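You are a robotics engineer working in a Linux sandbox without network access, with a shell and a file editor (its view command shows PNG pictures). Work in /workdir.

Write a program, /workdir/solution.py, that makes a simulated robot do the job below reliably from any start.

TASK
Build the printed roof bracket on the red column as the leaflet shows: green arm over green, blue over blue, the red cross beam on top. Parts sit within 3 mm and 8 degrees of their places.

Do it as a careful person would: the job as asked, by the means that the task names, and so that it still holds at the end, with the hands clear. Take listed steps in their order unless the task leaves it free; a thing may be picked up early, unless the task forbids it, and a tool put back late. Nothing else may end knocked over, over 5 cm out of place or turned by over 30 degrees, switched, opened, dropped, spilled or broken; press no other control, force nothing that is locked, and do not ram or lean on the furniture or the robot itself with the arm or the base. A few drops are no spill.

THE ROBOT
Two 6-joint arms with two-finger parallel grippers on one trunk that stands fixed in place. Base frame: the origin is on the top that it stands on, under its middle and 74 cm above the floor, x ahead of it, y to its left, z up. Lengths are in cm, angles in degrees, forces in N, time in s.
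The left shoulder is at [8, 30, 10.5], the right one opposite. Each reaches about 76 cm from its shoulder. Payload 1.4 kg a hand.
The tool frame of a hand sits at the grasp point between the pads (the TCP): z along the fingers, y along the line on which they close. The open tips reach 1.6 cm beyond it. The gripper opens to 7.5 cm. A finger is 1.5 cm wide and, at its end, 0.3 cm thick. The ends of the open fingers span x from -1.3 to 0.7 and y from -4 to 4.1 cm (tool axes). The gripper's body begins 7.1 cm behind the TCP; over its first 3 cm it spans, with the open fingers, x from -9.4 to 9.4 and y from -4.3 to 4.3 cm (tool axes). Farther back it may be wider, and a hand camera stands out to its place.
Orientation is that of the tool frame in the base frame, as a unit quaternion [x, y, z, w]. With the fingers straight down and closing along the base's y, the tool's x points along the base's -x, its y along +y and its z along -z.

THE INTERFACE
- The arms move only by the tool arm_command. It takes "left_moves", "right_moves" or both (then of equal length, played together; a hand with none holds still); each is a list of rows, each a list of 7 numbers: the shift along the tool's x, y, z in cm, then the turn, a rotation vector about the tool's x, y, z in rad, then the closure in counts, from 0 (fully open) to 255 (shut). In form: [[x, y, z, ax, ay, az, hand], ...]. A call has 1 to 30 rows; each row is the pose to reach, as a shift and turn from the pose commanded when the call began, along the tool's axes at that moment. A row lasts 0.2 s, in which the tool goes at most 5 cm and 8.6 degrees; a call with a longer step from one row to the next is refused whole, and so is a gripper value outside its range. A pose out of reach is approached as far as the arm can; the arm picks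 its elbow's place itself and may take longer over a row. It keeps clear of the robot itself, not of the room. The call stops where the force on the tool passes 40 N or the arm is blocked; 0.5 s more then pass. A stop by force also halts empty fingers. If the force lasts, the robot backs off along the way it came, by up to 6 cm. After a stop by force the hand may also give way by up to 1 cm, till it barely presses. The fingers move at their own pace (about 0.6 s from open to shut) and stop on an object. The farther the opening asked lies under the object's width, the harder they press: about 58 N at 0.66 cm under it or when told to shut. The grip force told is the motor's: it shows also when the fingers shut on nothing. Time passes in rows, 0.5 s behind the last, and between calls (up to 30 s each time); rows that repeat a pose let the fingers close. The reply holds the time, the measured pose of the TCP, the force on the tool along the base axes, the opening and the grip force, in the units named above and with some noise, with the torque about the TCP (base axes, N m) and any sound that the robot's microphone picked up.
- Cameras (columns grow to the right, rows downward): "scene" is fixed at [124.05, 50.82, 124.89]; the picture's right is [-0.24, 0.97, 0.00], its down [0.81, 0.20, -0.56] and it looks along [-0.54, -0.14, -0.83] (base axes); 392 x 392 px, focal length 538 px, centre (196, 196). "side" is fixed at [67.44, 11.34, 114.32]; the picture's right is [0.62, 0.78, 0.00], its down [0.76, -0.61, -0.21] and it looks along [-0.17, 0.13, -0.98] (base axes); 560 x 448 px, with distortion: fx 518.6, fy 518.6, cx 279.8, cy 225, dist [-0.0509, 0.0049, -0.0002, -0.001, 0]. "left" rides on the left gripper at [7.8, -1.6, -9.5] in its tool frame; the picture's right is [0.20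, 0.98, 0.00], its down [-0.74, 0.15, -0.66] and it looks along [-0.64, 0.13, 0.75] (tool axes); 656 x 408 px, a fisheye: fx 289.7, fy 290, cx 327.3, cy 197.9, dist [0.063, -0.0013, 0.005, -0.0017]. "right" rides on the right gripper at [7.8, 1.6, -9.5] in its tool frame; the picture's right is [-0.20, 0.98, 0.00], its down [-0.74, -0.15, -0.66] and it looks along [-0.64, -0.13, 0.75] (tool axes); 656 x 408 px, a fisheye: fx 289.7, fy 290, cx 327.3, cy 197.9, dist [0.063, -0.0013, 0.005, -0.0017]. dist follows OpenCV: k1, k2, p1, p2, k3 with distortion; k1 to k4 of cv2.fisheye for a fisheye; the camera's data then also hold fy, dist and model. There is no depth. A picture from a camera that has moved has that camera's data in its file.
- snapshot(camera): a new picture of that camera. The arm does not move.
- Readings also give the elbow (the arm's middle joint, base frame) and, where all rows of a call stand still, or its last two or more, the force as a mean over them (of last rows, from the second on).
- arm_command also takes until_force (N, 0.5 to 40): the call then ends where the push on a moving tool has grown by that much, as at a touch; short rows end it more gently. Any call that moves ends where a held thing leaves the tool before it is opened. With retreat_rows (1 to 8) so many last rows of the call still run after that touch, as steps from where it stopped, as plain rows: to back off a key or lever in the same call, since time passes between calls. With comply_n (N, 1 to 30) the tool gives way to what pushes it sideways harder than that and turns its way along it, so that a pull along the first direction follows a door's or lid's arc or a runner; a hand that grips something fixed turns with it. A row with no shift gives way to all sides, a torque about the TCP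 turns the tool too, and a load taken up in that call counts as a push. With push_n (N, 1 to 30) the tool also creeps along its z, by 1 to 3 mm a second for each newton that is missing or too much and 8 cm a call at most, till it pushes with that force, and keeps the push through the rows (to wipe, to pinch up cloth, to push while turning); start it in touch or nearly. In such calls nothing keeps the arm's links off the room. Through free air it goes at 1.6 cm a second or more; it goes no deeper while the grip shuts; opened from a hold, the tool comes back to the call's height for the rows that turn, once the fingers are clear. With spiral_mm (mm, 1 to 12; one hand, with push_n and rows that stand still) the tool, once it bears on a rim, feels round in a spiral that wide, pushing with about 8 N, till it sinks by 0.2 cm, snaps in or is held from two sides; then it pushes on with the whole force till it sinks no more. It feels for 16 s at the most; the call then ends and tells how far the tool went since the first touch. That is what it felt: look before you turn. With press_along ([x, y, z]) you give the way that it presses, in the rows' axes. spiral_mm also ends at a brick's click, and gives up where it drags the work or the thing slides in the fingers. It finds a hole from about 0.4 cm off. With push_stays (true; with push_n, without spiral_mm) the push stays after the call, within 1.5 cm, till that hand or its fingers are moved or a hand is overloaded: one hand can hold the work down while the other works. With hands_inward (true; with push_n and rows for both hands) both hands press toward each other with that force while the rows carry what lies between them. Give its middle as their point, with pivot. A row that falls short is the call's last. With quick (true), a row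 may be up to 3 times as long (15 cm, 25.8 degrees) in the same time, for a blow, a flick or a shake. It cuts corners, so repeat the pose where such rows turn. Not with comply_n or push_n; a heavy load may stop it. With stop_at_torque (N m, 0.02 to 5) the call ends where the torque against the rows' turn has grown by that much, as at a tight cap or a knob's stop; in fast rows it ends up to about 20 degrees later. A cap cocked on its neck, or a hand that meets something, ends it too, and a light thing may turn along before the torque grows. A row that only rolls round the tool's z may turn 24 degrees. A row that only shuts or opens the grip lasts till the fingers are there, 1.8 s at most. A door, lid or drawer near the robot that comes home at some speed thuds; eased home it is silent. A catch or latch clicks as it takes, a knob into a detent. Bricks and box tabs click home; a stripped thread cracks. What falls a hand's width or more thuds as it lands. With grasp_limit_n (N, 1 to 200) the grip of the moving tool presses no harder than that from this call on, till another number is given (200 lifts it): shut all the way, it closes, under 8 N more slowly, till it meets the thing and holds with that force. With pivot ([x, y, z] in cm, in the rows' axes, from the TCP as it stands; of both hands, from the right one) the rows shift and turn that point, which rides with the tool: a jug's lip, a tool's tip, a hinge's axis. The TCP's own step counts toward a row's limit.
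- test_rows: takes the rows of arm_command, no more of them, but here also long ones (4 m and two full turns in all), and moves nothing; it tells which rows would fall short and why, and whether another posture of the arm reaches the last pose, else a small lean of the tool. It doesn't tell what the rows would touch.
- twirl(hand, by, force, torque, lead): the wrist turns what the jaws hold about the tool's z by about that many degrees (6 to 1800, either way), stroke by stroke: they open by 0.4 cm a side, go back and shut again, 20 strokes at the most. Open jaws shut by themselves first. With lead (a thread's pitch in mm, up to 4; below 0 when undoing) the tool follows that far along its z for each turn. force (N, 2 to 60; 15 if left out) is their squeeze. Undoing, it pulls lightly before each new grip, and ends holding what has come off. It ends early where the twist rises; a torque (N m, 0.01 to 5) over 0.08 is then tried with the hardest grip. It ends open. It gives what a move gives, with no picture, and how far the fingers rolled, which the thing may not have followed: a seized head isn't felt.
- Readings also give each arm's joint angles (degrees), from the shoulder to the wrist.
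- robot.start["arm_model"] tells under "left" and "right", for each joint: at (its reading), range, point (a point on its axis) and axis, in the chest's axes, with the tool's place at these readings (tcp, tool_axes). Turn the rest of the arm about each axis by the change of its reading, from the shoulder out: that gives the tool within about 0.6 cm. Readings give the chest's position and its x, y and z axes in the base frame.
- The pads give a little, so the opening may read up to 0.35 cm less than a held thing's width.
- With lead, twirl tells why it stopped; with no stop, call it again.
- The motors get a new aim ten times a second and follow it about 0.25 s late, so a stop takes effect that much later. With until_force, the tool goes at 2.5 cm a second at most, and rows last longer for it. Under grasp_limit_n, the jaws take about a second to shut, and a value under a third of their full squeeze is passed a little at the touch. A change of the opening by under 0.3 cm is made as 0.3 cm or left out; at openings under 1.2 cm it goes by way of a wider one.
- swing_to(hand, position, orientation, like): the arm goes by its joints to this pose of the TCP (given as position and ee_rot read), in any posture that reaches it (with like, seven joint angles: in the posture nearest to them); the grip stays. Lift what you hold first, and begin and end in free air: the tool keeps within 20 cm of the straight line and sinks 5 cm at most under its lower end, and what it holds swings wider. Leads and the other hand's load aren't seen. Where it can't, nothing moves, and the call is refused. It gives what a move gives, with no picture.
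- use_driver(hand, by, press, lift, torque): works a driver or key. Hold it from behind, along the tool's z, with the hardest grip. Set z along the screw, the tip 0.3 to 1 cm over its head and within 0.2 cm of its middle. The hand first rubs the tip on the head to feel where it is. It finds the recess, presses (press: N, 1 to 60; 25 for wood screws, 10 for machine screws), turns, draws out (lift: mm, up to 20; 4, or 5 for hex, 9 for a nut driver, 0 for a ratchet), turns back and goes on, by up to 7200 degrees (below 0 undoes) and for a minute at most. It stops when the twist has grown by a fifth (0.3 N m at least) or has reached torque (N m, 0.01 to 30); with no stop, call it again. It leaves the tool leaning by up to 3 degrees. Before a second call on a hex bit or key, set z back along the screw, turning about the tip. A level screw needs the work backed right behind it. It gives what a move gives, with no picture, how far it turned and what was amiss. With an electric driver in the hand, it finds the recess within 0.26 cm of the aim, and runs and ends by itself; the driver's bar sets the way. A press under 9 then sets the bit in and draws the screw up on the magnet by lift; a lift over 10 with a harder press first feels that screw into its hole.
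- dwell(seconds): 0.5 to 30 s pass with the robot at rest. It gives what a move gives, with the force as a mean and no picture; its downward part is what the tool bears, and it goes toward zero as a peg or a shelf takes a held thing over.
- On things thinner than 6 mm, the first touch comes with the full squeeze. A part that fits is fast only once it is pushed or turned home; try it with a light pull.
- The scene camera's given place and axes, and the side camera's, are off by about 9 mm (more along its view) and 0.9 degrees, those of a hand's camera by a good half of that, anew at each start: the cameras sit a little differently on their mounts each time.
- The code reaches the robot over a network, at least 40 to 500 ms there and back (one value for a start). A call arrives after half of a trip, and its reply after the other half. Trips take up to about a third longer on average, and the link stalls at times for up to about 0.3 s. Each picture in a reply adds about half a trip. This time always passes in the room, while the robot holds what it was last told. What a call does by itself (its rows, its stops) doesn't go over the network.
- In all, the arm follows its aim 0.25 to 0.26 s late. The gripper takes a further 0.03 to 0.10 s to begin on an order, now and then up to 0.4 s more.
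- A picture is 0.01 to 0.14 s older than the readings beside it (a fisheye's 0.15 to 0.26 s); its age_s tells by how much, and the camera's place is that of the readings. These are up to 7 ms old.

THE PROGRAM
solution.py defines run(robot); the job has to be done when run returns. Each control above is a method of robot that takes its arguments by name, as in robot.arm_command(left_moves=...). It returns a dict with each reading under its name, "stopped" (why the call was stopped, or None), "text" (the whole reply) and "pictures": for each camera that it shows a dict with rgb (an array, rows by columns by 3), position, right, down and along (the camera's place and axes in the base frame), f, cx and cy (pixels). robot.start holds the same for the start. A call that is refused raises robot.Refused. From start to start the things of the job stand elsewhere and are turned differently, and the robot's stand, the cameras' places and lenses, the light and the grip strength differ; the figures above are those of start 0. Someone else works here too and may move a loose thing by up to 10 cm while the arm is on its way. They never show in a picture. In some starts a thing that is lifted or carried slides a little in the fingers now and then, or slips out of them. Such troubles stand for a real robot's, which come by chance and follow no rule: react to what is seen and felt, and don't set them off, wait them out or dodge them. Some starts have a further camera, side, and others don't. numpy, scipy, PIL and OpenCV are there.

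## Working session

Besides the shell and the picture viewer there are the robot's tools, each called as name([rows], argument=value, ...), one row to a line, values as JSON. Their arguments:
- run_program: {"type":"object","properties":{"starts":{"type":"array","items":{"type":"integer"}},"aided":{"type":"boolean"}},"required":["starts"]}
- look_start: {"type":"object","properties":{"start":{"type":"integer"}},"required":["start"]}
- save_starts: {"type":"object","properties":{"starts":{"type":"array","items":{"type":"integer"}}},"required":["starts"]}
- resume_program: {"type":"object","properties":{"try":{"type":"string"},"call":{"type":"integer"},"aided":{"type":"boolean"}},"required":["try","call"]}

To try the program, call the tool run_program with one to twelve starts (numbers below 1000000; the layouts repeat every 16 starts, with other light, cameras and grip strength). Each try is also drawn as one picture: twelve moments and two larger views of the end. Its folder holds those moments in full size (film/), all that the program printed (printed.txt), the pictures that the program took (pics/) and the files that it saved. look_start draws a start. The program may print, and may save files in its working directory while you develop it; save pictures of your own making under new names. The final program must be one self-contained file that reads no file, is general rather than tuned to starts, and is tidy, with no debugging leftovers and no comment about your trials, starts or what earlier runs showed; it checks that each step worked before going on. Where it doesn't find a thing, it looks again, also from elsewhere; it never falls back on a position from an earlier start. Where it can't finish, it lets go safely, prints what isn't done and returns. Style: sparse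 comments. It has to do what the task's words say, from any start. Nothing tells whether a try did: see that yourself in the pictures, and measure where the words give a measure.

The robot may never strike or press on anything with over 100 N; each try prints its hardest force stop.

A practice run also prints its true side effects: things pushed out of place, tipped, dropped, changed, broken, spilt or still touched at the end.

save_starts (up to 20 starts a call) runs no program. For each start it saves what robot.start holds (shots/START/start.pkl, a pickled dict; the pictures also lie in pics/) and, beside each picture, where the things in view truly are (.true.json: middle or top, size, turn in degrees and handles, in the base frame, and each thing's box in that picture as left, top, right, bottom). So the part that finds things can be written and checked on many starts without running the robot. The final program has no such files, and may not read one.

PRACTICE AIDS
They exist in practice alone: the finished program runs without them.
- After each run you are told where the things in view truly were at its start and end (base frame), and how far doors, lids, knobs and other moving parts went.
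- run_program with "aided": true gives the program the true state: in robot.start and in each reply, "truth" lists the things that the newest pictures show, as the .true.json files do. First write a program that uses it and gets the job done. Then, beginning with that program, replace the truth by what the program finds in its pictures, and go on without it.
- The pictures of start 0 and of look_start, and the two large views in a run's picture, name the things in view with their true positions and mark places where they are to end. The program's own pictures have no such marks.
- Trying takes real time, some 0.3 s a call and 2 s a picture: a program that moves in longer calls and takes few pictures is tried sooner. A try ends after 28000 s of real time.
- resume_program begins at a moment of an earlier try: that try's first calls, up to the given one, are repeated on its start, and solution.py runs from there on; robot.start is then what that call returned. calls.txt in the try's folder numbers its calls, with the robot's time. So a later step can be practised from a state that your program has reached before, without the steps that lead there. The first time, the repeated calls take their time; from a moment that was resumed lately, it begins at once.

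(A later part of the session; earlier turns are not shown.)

View /workdir/w/a.png

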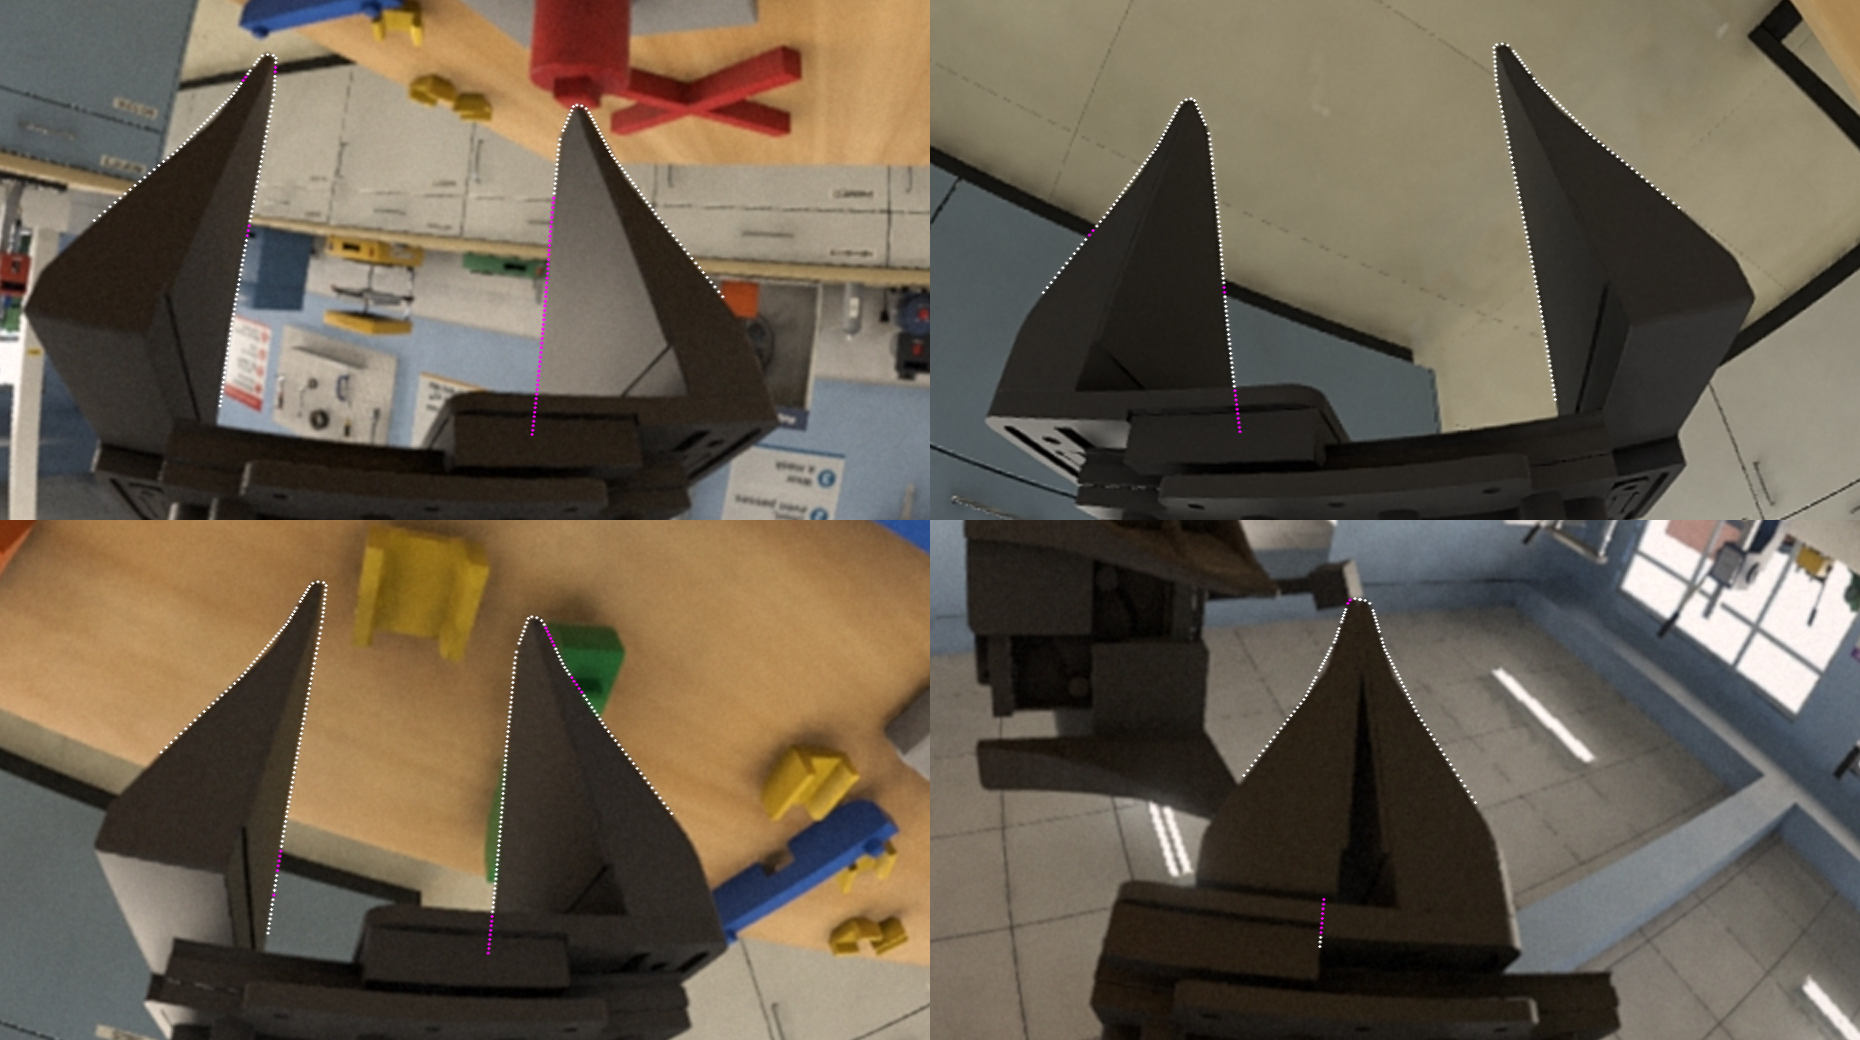

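```bash
cd /workdir && ls -la w && wc -l w/*.py
```

```text
total 125444
drwxr-xr-x 2 agent agent     4096 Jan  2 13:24 .
drwxr-xr-x 7 agent agent     4096 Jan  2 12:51 ..
-rw-r--r-- 1 agent agent  2178345 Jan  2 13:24 a.png
-rw-r--r-- 1 agent agent   581416 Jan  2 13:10 b.png
-rw-r--r-- 1 agent agent    13276 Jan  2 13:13 ba.pkl
-rw-r--r-- 1 agent agent     3571 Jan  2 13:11 ba.py
-rw-r--r-- 1 agent agent 46859800 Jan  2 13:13 ba_out.pkl
-rw-r--r-- 1 agent agent 30704098 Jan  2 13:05 cal0.pkl
-rw-r--r-- 1 agent agent      853 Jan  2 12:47 cam.py
-rw-r--r-- 1 agent agent      563 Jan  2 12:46 crop.py
-rw-r--r-- 1 agent agent      331 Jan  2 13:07 dry.py
-rw-r--r-- 1 agent agent     5681 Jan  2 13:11 edge.py
-rw-r--r-- 1 agent agent     4009 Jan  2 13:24 fin.py
-rw-r--r-- 1 agent agent     4810 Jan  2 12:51 geo.py
-rw-r--r-- 1 agent agent      406 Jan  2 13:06 k0.pkl
-rw-r--r-- 1 agent agent     1979 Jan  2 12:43 kin.py
-rw-r--r-- 1 agent agent      979 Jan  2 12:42 km.py
-rw-r--r-- 1 agent agent     2401 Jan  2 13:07 lib0.py
-rw-r--r-- 1 agent agent      646 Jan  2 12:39 mos.py
-rw-r--r-- 1 agent agent  2591882 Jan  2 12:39 mos_scene0.png
-rw-r--r-- 1 agent agent  2597372 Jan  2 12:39 mos_scene1.png
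-rw-r--r-- 1 agent agent  2206319 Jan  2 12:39 mos_side0.png
-rw-r--r-- 1 agent agent  2302212 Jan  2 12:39 mos_side1.png
-rw-r--r-- 1 agent agent      638 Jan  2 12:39 ov.py
-rw-r--r-- 1 agent agent    19933 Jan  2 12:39 ov.txt
-rw-r--r-- 1 agent agent     1591 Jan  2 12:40 plot.py
-rw-r--r-- 1 agent agent   163682 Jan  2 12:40 plot0.png
-rw-r--r-- 1 agent agent   163667 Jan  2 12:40 plot1.png
-rw-r--r-- 1 agent agent 37928985 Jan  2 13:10 s7.pkl
-rw-r--r-- 1 agent agent      652 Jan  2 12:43 t1.py
-rw-r--r-- 1 agent agent      364 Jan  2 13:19 t10.py
-rw-r--r-- 1 agent agent      938 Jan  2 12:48 t2.py
-rw-r--r-- 1 agent agent      549 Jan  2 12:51 t3.py
-rw-r--r-- 1 agent agent     1603 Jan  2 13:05 t4.py
-rw-r--r-- 1 agent agent      872 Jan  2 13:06 t5.py
-rw-r--r-- 1 agent agent     2161 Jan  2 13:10 t6.py
-rw-r--r-- 1 agent agent     2403 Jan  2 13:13 t7.py
-rw-r--r-- 1 agent agent     2739 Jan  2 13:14 t8.py
-rw-r--r-- 1 agent agent      974 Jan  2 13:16 t9.py
-rw-r--r-- 1 agent agent      617 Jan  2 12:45 tile.py
   53 w/ba.py
   19 w/cam.py
   12 w/crop.py
   11 w/dry.py
  103 w/edge.py
   61 w/fin.py
   72 w/geo.py
   43 w/kin.py
   20 w/km.py
   47 w/lib0.py
   16 w/mos.py
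   13 w/ov.py
   29 w/plot.py
   15 w/t1.py
    7 w/t10.py
   17 w/t2.py
   12 w/t3.py
   36 w/t4.py
   17 w/t5.py
   40 w/t6.py
   38 w/t7.py
   42 w/t8.py
   21 w/t9.py
   11 w/tile.py
  755 total
```

```bash
cd /workdir && cat w/kin.py w/cam.py w/geo.py
```

```text
import numpy as np, pickle, time, math
from scipy.spatial.transform import Rotation as Rot
D=np.pi/180
def Rx(a): c,s=math.cos(a),math.sin(a); return np.array([[1,0,0],[0,c,-s],[0,s,c]])
def Ry(a): c,s=math.cos(a),math.sin(a); return np.array([[c,0,s],[0,1,0],[-s,0,c]])
def Rz(a): c,s=math.cos(a),math.sin(a); return np.array([[c,-s,0],[s,c,0],[0,0,1]])
def pose(R,p):
    T=np.eye(4);T[:3,:3]=R;T[:3,3]=p;return T
def inv(T):
    R=T[:3,:3].T;return pose(R,-R@T[:3,3])
FLIP=np.diag([-1.,1,-1])
L1=26.403;L2=math.hypot(24.497,6.002);A2=math.atan2(6.002,24.497);D5=7.401;WT=np.array([-4.4,0,-16.63])
LO=np.array([-148,-88,2,-88,-88,-118])*D;HI=np.array([148,118,175,88,88,118])*D
def base(h): return np.array([6.,30. if h=='left' else -30.,10.5])
def joints(r,h):
    j=np.array(r[h+'_joint angles'],float);s=1 if h=='right' else -1
    return np.array([s*j[0],j[1],j[3],j[4],-s*(j[5]-90),-s*j[6]])*D
def chain(h,q):
    R1=Rz(q[0]);S=base(h)+R1@[2,0,0]
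    E=S+R1@[L1*math.sin(q[1]),0,L1*math.cos(q[1])]
    el=A2+np.pi/2-q[1]-q[2]
    F=E+R1@[L2*math.cos(el),0,L2*math.sin(el)]
    R4=R1@Ry(q[1]+q[2]+q[3]-np.pi)
    W=F+R4@[0,0,-D5]
    R6=R4@Rx(q[4])@Rz(q[5])
    return S,E,F,W,pose(R6@FLIP,W+R6@WT)
def fk(h,q): return chain(h,q)[4]
def ik(h,T,margin=0.):
    R6=T[:3,:3]@FLIP;W=T[:3,3]-R6@WT-base(h)
    q1=math.atan2(W[1],W[0]);M=Rz(-q1)@R6
    q5=-math.asin(max(-1,min(1,M[1,2])));ph=math.atan2(M[0,2],M[2,2]);q6=math.atan2(M[1,0],M[1,1])
    r=math.hypot(W[0],W[1])-2+D5*math.sin(ph);z=W[2]+D5*math.cos(ph)
    d2=r*r+z*z;c=(d2-L1*L1-L2*L2)/(2*L1*L2)
    if abs(c)>1: return None
    b=math.acos(c)
    q2=math.atan2(r,z)-math.atan2(L2*math.sin(b),L1+L2*math.cos(b))
    q3=b+A2
    q=np.array([q1,q2,q3,ph+np.pi-q2-q3,q5,q6])
    if (q<LO+margin).any() or (q>HI-margin).any(): return None
    return q
def ori(yaw=0,tilt=0,roll=0):
    return Rz(yaw*D)@Ry(-tilt*D)@Rz(roll*D)@FLIP
def meas(r,h): return pose(Rot.from_quat(r[h+'_ee_rot']).as_matrix(),r[h+'_position'])
import numpy as np, cv2
def camT_of(p): 
    T=np.eye(4);T[:3,:3]=np.array([p['right'],p['down'],p['along']]).T;T[:3,3]=p['position']
    U,_,V=np.linalg.svd(T[:3,:3]);T[:3,:3]=U@V;return T
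def project(p,X):
    X=np.asarray(X,float);k=p.get('dist')
    if p.get('model')=='fisheye':
        r=np.hypot(X[...,0],X[...,1])+1e-9;t=np.arctan2(r,X[...,2]);t2=t*t
        s=t*(1+t2*(k[0]+t2*(k[1]+t2*(k[2]+t2*k[3]))))/r
        x,y=X[...,0]*s,X[...,1]*s
    else:
        x,y=X[...,0]/X[...,2],X[...,1]/X[...,2]
        if k is not None:
            r2=x*x+y*y;g=1+r2*(k[0]+r2*(k[1]+r2*k[4]))
            x,y=x*g+2*k[2]*x*y+k[3]*(r2+2*x*x),y*g+k[2]*(r2+2*y*y)+2*k[3]*x*y
    return np.stack([p['f']*x+p['cx'],p.get('fy',p['f'])*y+p['cy']],-1)
def wproj(p,X,T=None):
    T=camT_of(p) if T is None else T
    return project(p,(np.asarray(X)-T[:3,3])@T[:3,:3])
import numpy as np, cv2, math
from scipy.spatial import ConvexHull
from kin import *
from cam import camT_of, project
def box(x0,x1,y0,y1,z0,z1): return np.array([[x,y,z] for x in(x0,x1) for y in(y0,y1) for z in(z0,z1)],float)
def tiers(*t,at=(0,0)): return np.array([[at[0]+i*a,at[1]+j*b,z] for a,b,z in t for i in(-1,1) for j in(-1,1)],float)
def disc(*t,n=32): return np.array([[r*math.cos(a),r*math.sin(a),z] for r,z in t for a in np.arange(n)*2*np.pi/n])
def prism(xz,w): return np.array([[x,y,z] for x,z in xz for y in(-w,w)],float)
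def turned(v,k): return v@Rz(k*np.pi/2).T
class Shape:
    def __init__(s,pieces,step=.12):
        s.pieces=pieces;planes=[];ed=[];off=0
        for v in pieces:
            h=ConvexHull(v);eq=h.equations
            planes.append(eq[np.unique(eq.round(4)+0.,axis=0,return_index=True)[1]])
            for f,nb in enumerate(h.neighbors):
                for k,g in enumerate(nb):
                    if g>f and eq[f,:3]@eq[g,:3]<.9999:
                        a,b=np.delete(h.simplices[f],k);n=max(1,int(np.linalg.norm(v[a]-v[b])/step))
                        ed+=[np.r_[a+off,b+off,(i+.5)/n,eq[f,:3],eq[g,:3]] for i in range(n)]
            off+=len(v)
        s.planes=planes;s.eq=np.vstack(planes);s.first=np.cumsum([0]+[len(p) for p in planes])[:-1]
        ed=np.array(ed);s.V=np.vstack(pieces)
        s.a,s.b,s.t,s.n1,s.n2=ed[:,0].astype(int),ed[:,1].astype(int),ed[:,2:3],ed[:,3:6],ed[:,6:9]
        P=s.V[s.a]*(1-s.t)+s.V[s.b]*s.t
        m=s.n1+s.n2;m/=np.linalg.norm(m,axis=1)[:,None]
        d=s.n1-s.n2;d/=np.linalg.norm(d,axis=1)[:,None]
        ok=(s.dist(P+.02*d)>1e-4)&(s.dist(P-.02*d)>1e-4)
        s.a,s.b,s.t,s.n1,s.n2,s.P=s.a[ok],s.b[ok],s.t[ok],s.n1[ok],s.n2[ok],P[ok]
        s.tan=s.V[s.b]-s.V[s.a];s.tan/=np.linalg.norm(s.tan,axis=1)[:,None]
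        s.c=(s.V.min(0)+s.V.max(0))/2;s.rad=np.linalg.norm(s.V-s.c,axis=1).max();s.step=step
    def dist(s,P):
        return np.maximum.reduceat(P@s.eq[:,:3].T+s.eq[:,3],s.first,axis=1).min(1)
    def cast(s,o,U):
        t=np.full(len(U),np.inf);w=s.c-o;al=U@w
        near=np.flatnonzero(w@w-al*al<s.rad**2)
        if len(near):
            den=U[near]@s.eq[:,:3].T;den[np.abs(den)<1e-9]=1e-9
            q=-(s.eq[:,:3]@o+s.eq[:,3])/den
            t0=np.maximum.reduceat(np.where(den<0,q,-np.inf),s.first,axis=1)
            t1=np.minimum.reduceat(np.where(den>0,q,np.inf),s.first,axis=1)
            t[near]=np.where((t0<t1)&(t0>0),t0,np.inf).min(1)
        return t
PAR=dict(pl_h=1.6,pl_b=.1,col_r=2.1,col_h=7.5,ten=.7,ten_top=8.25,
 cap_w=2.8,cap_b=2.0,cap_z1=1.1,cap_z2=1.8,cap_h=3.0,cap_s=.98,cap_c=.12,
 b_w=1.5,b_l=1.5,b_b=1.05,b_z1=.8,b_z2=1.3,b_h=2.1,b_s=.98,b_c=.12,
 a_w=.9,a_h=2.4,a_e=1.3,a_m=.45,a_mx=.8,a_cx=2.5,a_ls=6.2,a_ll=10.2,a_n=.98,a_nz=1.2,peg=.35,peg_x=1.2,peg_h=3.1,
 x_l=10.8,x_w=.9,x_h=2.0)
def pieces(kind,p):
    g=type('P',(),p)
    if kind=='plate': return [tiers((7,7,0),(7,7,g.pl_h-g.pl_b),(7-g.pl_b,7-g.pl_b,g.pl_h)),disc((2.9,g.pl_h),(2.4,g.pl_h+.5),n=16)]
    if kind=='column': return [disc((g.col_r,g.pl_h+.5),(g.col_r,g.col_h)),tiers((g.ten,g.ten,g.col_h),(g.ten,g.ten,g.ten_top-.12),(g.ten-.12,g.ten-.12,g.ten_top))]
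    if kind=='cap':
        ear=np.vstack([box(g.cap_s,g.cap_w,g.cap_s,g.cap_w,g.cap_z2,g.cap_h-g.cap_c)[[0,2,4,6,1,3,5]],box(g.cap_s+g.cap_c,g.cap_w,g.cap_s+g.cap_c,g.cap_w,0,g.cap_h)[1::2]])
        return [tiers((g.cap_b,g.cap_b,0),(g.cap_w,g.cap_w,g.cap_z1),(g.cap_w,g.cap_w,g.cap_z2))]+[turned(ear,k) for k in range(4)]
    if kind=='block':
        w=turned(prism([(g.b_s,g.b_z2),(g.b_w,g.b_z2),(g.b_w,g.b_h),(g.b_s+g.b_c,g.b_h),(g.b_s,g.b_h-g.b_c)],g.b_l),1)
        return [tiers((g.b_b,g.b_b,0),(g.b_l,g.b_w,g.b_z1),(g.b_l,g.b_w,g.b_z2)),w,turned(w,2)]
    if kind=='cross':
        v=box(-g.x_l,g.x_l,-g.x_w,g.x_w,0,g.x_h);return [v,turned(v,1)]
    L=g.a_ls if 'short' in kind else g.a_ll
    half=prism([(g.a_n,0),(L-g.a_cx,0),(L-g.a_mx,g.a_m),(L,g.a_e),(L,g.a_h),(g.a_n,g.a_h)],g.a_w)
    peg=tiers((g.peg,g.peg,g.a_h),(g.peg,g.peg,g.peg_h-.1),(g.peg-.1,g.peg-.1,g.peg_h),at=(L-g.peg_x,0))
    mid=box(-g.a_n,g.a_n,-g.a_w,g.a_w,*((0,g.a_nz) if 'green' in kind else (g.a_h-g.a_nz,g.a_h)))
    return [half,turned(half,2),peg,turned(peg,2),mid]
KINDS={'plate':'grey','column':'red','cap':'orange','block':'yellow','cross':'red','short green':'green','long green':'green','short blue':'blue','long blue':'blue'}
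NAME={'cap block':['cap'],'bearing block':['block'],'cross beam':['cross'],'column base':['plate','column'],'short green arm':['short green'],'long green arm':['long green'],'short blue arm':['short blue'],'long blue arm':['long blue']}
def truth_objs(truth):
    out=[]
    for t in truth:
        for k in NAME.get(t['name'],[]): out.append((k,pose(Rz(t['yaw']*D),[t['centre'][0],t['centre'][1],0])))
    return out
```

```bash
cd /workdir && cat w/edge.py w/lib0.py
```

```text
from geo import *
COL=['other','red','orange','yellow','green','blue','grey','dark']
def classify(rgb):
    im=cv2.GaussianBlur(rgb.astype(np.float32)/255,(0,0),.7)
    h,s,v=cv2.split(cv2.cvtColor(im,cv2.COLOR_RGB2HSV))
    lab=np.zeros(h.shape,np.uint8)
    lab[(s<.27)&(v>.2)]=6
    lab[(v<.36)&(s<.45)]=7
    ok=v>.12
    lab[ok&(s>.55)&((h<8)|(h>345))]=1
    lab[ok&(s>.66)&(h>=8)&(h<26)]=2
    lab[ok&(s>.66)&(h>=39)&(h<62)]=3
    lab[ok&(s>.4)&(h>85)&(h<160)]=4
    lab[ok&(s>.35)&(h>200)&(h<245)]=5
    return lab
class View:
    def __init__(s,p):
        s.p=p;s.img=p['rgb'].astype(np.float32);s.lab=classify(p['rgb']);s.f=p['f'];s.H,s.W=s.lab.shape
        s.valid=cv2.erode((cv2.blur(p['rgb'].max(2),(3,3))>14).astype(np.uint8),np.ones((5,5)),borderValue=0)
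    def at(s,im,uv,mode):
        uv=uv.astype(np.float32);return cv2.remap(im,uv[...,0],uv[...,1],mode)
def unit(v): return v/np.linalg.norm(v,axis=-1,keepdims=True)
def contour(view,sh,T,spacing):
    o=inv(T)[:3,3];v=sh.P-o
    idx=np.flatnonzero((v*sh.n1).sum(1)*(v*sh.n2).sum(1)<0)
    P=sh.P[idx]@T[:3,:3].T+T[:3,3];d=np.linalg.norm(P,axis=1);u=P/d[:,None]
    n=np.cross(sh.tan[idx]@T[:3,:3].T,u);ln=np.linalg.norm(n,axis=1);n/=ln[:,None]+1e-9
    n*=np.sign((n*((sh.n1[idx]+sh.n2[idx])@T[:3,:3].T)).sum(1))[:,None]
    c=np.floor(np.cumsum(np.minimum(1,ln*sh.step*view.f/d/spacing)))
    k=(np.diff(c,prepend=0)>0)&(u[:,2]>.15)
    uv=project(view.p,P);k&=(uv[:,0]>3)&(uv[:,0]<view.W-4)&(uv[:,1]>3)&(uv[:,1]<view.H-4)
    return idx[k],u[k],n[k],d[k]
def trace(objs,U):
    best=np.full(len(U),np.inf);who=np.full(len(U),-1)
    for i,(sh,col,T) in enumerate(objs):
        Ti=inv(T);t=sh.cast(Ti[:3,3],U@T[:3,:3]);m=t<best;best[m]=t[m];who[m]=i
    return best,who
def outline(view,objs,which,spacing=3,gap=3.):
    parts=[(np.full(len(c[0]),i),)+c for i in which for c in [contour(view,objs[i][0],objs[i][2],spacing)]]
    own,idx,u,n,d=[np.concatenate(x) for x in zip(*parts)]
    if not len(own): return own,idx,u,n,d,own
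    offs=np.array([-gap,-.5,.5,gap])/view.f
    t,who=trace(objs,unit(u[:,None]+offs[:,None]*n[:,None]).reshape(-1,3));t=t.reshape(-1,4);who=who.reshape(-1,4)
    cols=np.array([o[1] for o in objs]+[0]);cw=cols[who];me=cols[own]
    k=(who[:,1]==own)&(cw[:,0]==me)&(cw[:,2]!=me)&(cw[:,3]==cw[:,2])&(t[:,2]>d-.05)&(t[:,3]>d-.3)
    return own[k],idx[k],u[k],n[k],d[k],me[k]
def search(view,u,n,me,reach,mode=0):
    s=np.arange(-reach-4,reach+4.01,.5);N=len(u);ar=np.arange(N)
    uv=project(view.p,u[:,None]+(s/view.f)[:,None]*n[:,None])
    ins=(view.at(view.lab,uv,cv2.INTER_NEAREST)==me[:,None]).astype(np.float32)
    val=view.at(view.valid,uv,cv2.INTER_NEAREST)
    cs=np.cumsum(np.c_[np.zeros(N),ins],1);c=np.arange(8,len(s)-8)
    sc=(cs[:,c-1]-cs[:,c-6])/5-(cs[:,c+7]-cs[:,c+2])/5+.3*((cs[:,c]-cs[:,c-2])-(cs[:,c+3]-cs[:,c+1]))/2
    j=(np.minimum(sc,1.3)-.25*np.abs(s[c])/max(reach,1)).argmax(1);ok=sc[ar,j]>.75;j=c[j]
    ok&=(val[ar,j-8]>0)&(val[ar,j+8]>0)
    pos=s[j];w=np.arange(-3,3.01,.5)
    for it in range(2):
        pr=view.at(view.img,project(view.p,u[:,None]+((pos[:,None]+w)/view.f)[...,None]*n[:,None]),cv2.INTER_LINEAR)
        if mode==2: pr=255*(pr/255)**2.2
        a=pr[:,:2].mean(1);b=pr[:,-2:].mean(1);dv=b-a
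        if mode==1:
            ua=unit(a+1e-3);dv=dv-.8*ua*(dv*ua).sum(1)[:,None]
        con=((b-a)*dv).sum(1)+1e-6
        be=((pr-a[:,None])*dv[:,None]).sum(2)/con[:,None]
        pos=pos+np.clip((.5-be[:,2:-2]).sum(1)*.5,-1.5,1.5)
    con=con/(np.linalg.norm(dv,axis=1)+1e-6)
    ok&=con>(8 if mode==2 else 14)
    return pos,ok,con
def skew_rows(P,m): return np.c_[m,np.cross(P,m)]
def expT(x): return pose(Rot.from_rotvec(x[3:]).as_matrix(),x[:3])
def logT(T): return np.r_[T[:3,3],Rot.from_matrix(T[:3,:3]).as_rotvec()]
def draw(view,u,n,pos=None,ok=None,sc=2,im=None):
    if im is None: im=cv2.resize(view.p['rgb'][:,:,::-1],None,fx=sc,fy=sc,interpolation=cv2.INTER_CUBIC)
    uv=project(view.p,u)
    for i,(x,y) in enumerate(uv):
        cv2.circle(im,(int((x+.5)*sc*16-8),int((y+.5)*sc*16-8)),14,(255,255,255) if ok is None or ok[i] else (255,0,255),-1,cv2.LINE_AA,4)
    return im
CHROMA=np.array([[0,0,0],[.68,.17,.15],[.62,.26,.12],[.5,.41,.09],[.2,.56,.24],[.16,.28,.56],[.36,.33,.31],[.36,.33,.31]],np.float32)
def fine(view,u,n,me,reach,mode=0,lum=1.):
    s=np.arange(-reach-3,reach+3.01,.5);N=len(u);ar=np.arange(N)
    uv=project(view.p,u[:,None]+(s/view.f)[:,None]*n[:,None])
    pr=view.at(view.img,uv,cv2.INTER_LINEAR);val=view.at(view.valid,uv,cv2.INTER_NEAREST)
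    ch=(pr+2)/(pr.sum(2,keepdims=True)+6);dc=np.linalg.norm(ch-CHROMA[me][:,None],axis=2)
    c=np.arange(6,len(s)-6)
    sc=(dc[:,c+2]+dc[:,c+3]-dc[:,c-2]-dc[:,c-3])/2
    j=(sc*(1-.3*(s[c]/(reach+.5))**2)).argmax(1);ok=sc[ar,j]>.035;j=c[j]
    ok&=(val[ar,j-6]>0)&(val[ar,j+6]>0)&(dc[ar,j-5]<np.where(me==6,.08,np.where(me==3,.11,.27)))
    pos=s[j];w=np.arange(-2.5,2.51,.5)
    for it in range(3):
        pr=view.at(view.img,project(view.p,u[:,None]+((pos[:,None]+w)/view.f)[...,None]*n[:,None]),cv2.INTER_LINEAR)
        if mode&2: pr=255*(pr/255)**2.2
        a=pr[:,:2].mean(1);b=pr[:,-2:].mean(1);dv=b-a
        if mode&1:
            ua=unit(a+1e-3);dv=dv-.9*ua*(dv*ua).sum(1)[:,None]
        con=((b-a)*dv).sum(1)+1e-6
        be=((pr-a[:,None])*dv[:,None]).sum(2)/con[:,None]
        pos=pos+np.clip((.5-be[:,2:-2]).sum(1)*.5,-1,1)
    con=con/(np.linalg.norm(dv,axis=1)+1e-6)
    ok&=(con>(6 if mode&2 else 12))&(np.abs(pos-s[j])<1.5)
    return pos,ok,con
def finger(g,side):
    v=np.array([[.3,0,1.6],[-.6,0,1.6],[.3,.3,1.6],[-.6,.3,1.6],[.9,0,-5.5],[.9,2.3,-5.5],[-7,0,-5.5],[-7,2.3,-5.5]])
    v[:,1]=(v[:,1]+g/2)*side;return v
LOG=[]
def log(tag,r,extra=None):
    LOG.append((tag,r,extra)); return r
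def dump(): pickle.dump(LOG,open('log.pkl','wb'))
def swing(robot,h,T):
    t=time.time()
    try:
        r=robot.swing_to(hand=h,position=[float(v) for v in T[:3,3]],orientation=[float(v) for v in Rot.from_matrix(T[:3,:3]).as_quat()])
    except robot.Refused as e:
        print('refused',T[:3,3],e); return None
    print('swing',T[:3,3].round(2),round(time.time()-t,2),r[h+'_position'],(joints(r,h)/D).round(1),(ik(h,T)/D).round(1),r['stopped'],r['time_s'])
    return log('swing',r,T)
def snap(robot,c):
    t=time.time()
    r=robot.snapshot(camera=c); print('snap',round(time.time()-t,2))
    return log('snap',r)
def camT(r,h):
    p=r['pictures'][h]
    return inv(meas(r,h))@pose(np.array([p['right'],p['down'],p['along']]).T,p['position'])
from scipy.optimize import least_squares
def lookq(h,C,cp,tg,q0=None):
    cp=np.array(cp,float);tg=np.array(tg,float);best=None
    for roll in (-90,-30,30,90):
        b=base(h);q=np.array([math.atan2(cp[1]-b[1],cp[0]-b[0]),20*D,60*D,60*D,0,roll*D])
        def f(q):
            T=fk(h,q)@C;d=tg-T[:3,3];d/=np.linalg.norm(d)
            return np.r_[T[:3,3]-cp,5*(T[:3,2]-d),0.3*q[4],0.05*q[5]]
        s=least_squares(f,q,bounds=(LO+4*D,HI-4*D))
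        if best is None or s.cost<best.cost: best=s
    return best.x,best.cost
CMD={};GRIP={'left':0,'right':0}
def sw(robot,h,T,wait=True):
    if T is None or ik(h,T,1*D) is None: print('noik',None if T is None else T[:3,3]); return None
    try: r=robot.swing_to(hand=h,position=[float(v) for v in T[:3,3]],orientation=[float(v) for v in Rot.from_matrix(T[:3,:3]).as_quat()])
    except robot.Refused as e: print('refused',T[:3,3],e); return None
    CMD[h]=T;log('swing',r,(h,T))
    if r['stopped']: print('STOP',r['stopped'])
    return log('move',robot.dwell(seconds=.5),(h,T)) if wait else r
def go(robot,h,T,grip=None,v=2.,hold=1,**kw):
    E=inv(CMD[h])@T;x=np.r_[E[:3,3],Rot.from_matrix(E[:3,:3]).as_rotvec()]
    if grip is not None: GRIP[h]=grip
    n=max(1,math.ceil(max(np.linalg.norm(x[:3])/v,np.linalg.norm(x[3:])/(v*2*D))))
    rows=[[float(a) for a in x*min(1,(i+1)/n)]+[GRIP[h]] for i in range(n+hold)]
    r=robot.arm_command(**{h+'_moves':rows},**kw);CMD[h]=T
    if r['stopped']: print('STOP',r['stopped'])
    return log('move',r,(h,T))
def sn(robot,c): return log('snap',robot.snapshot(camera=c),c)
```

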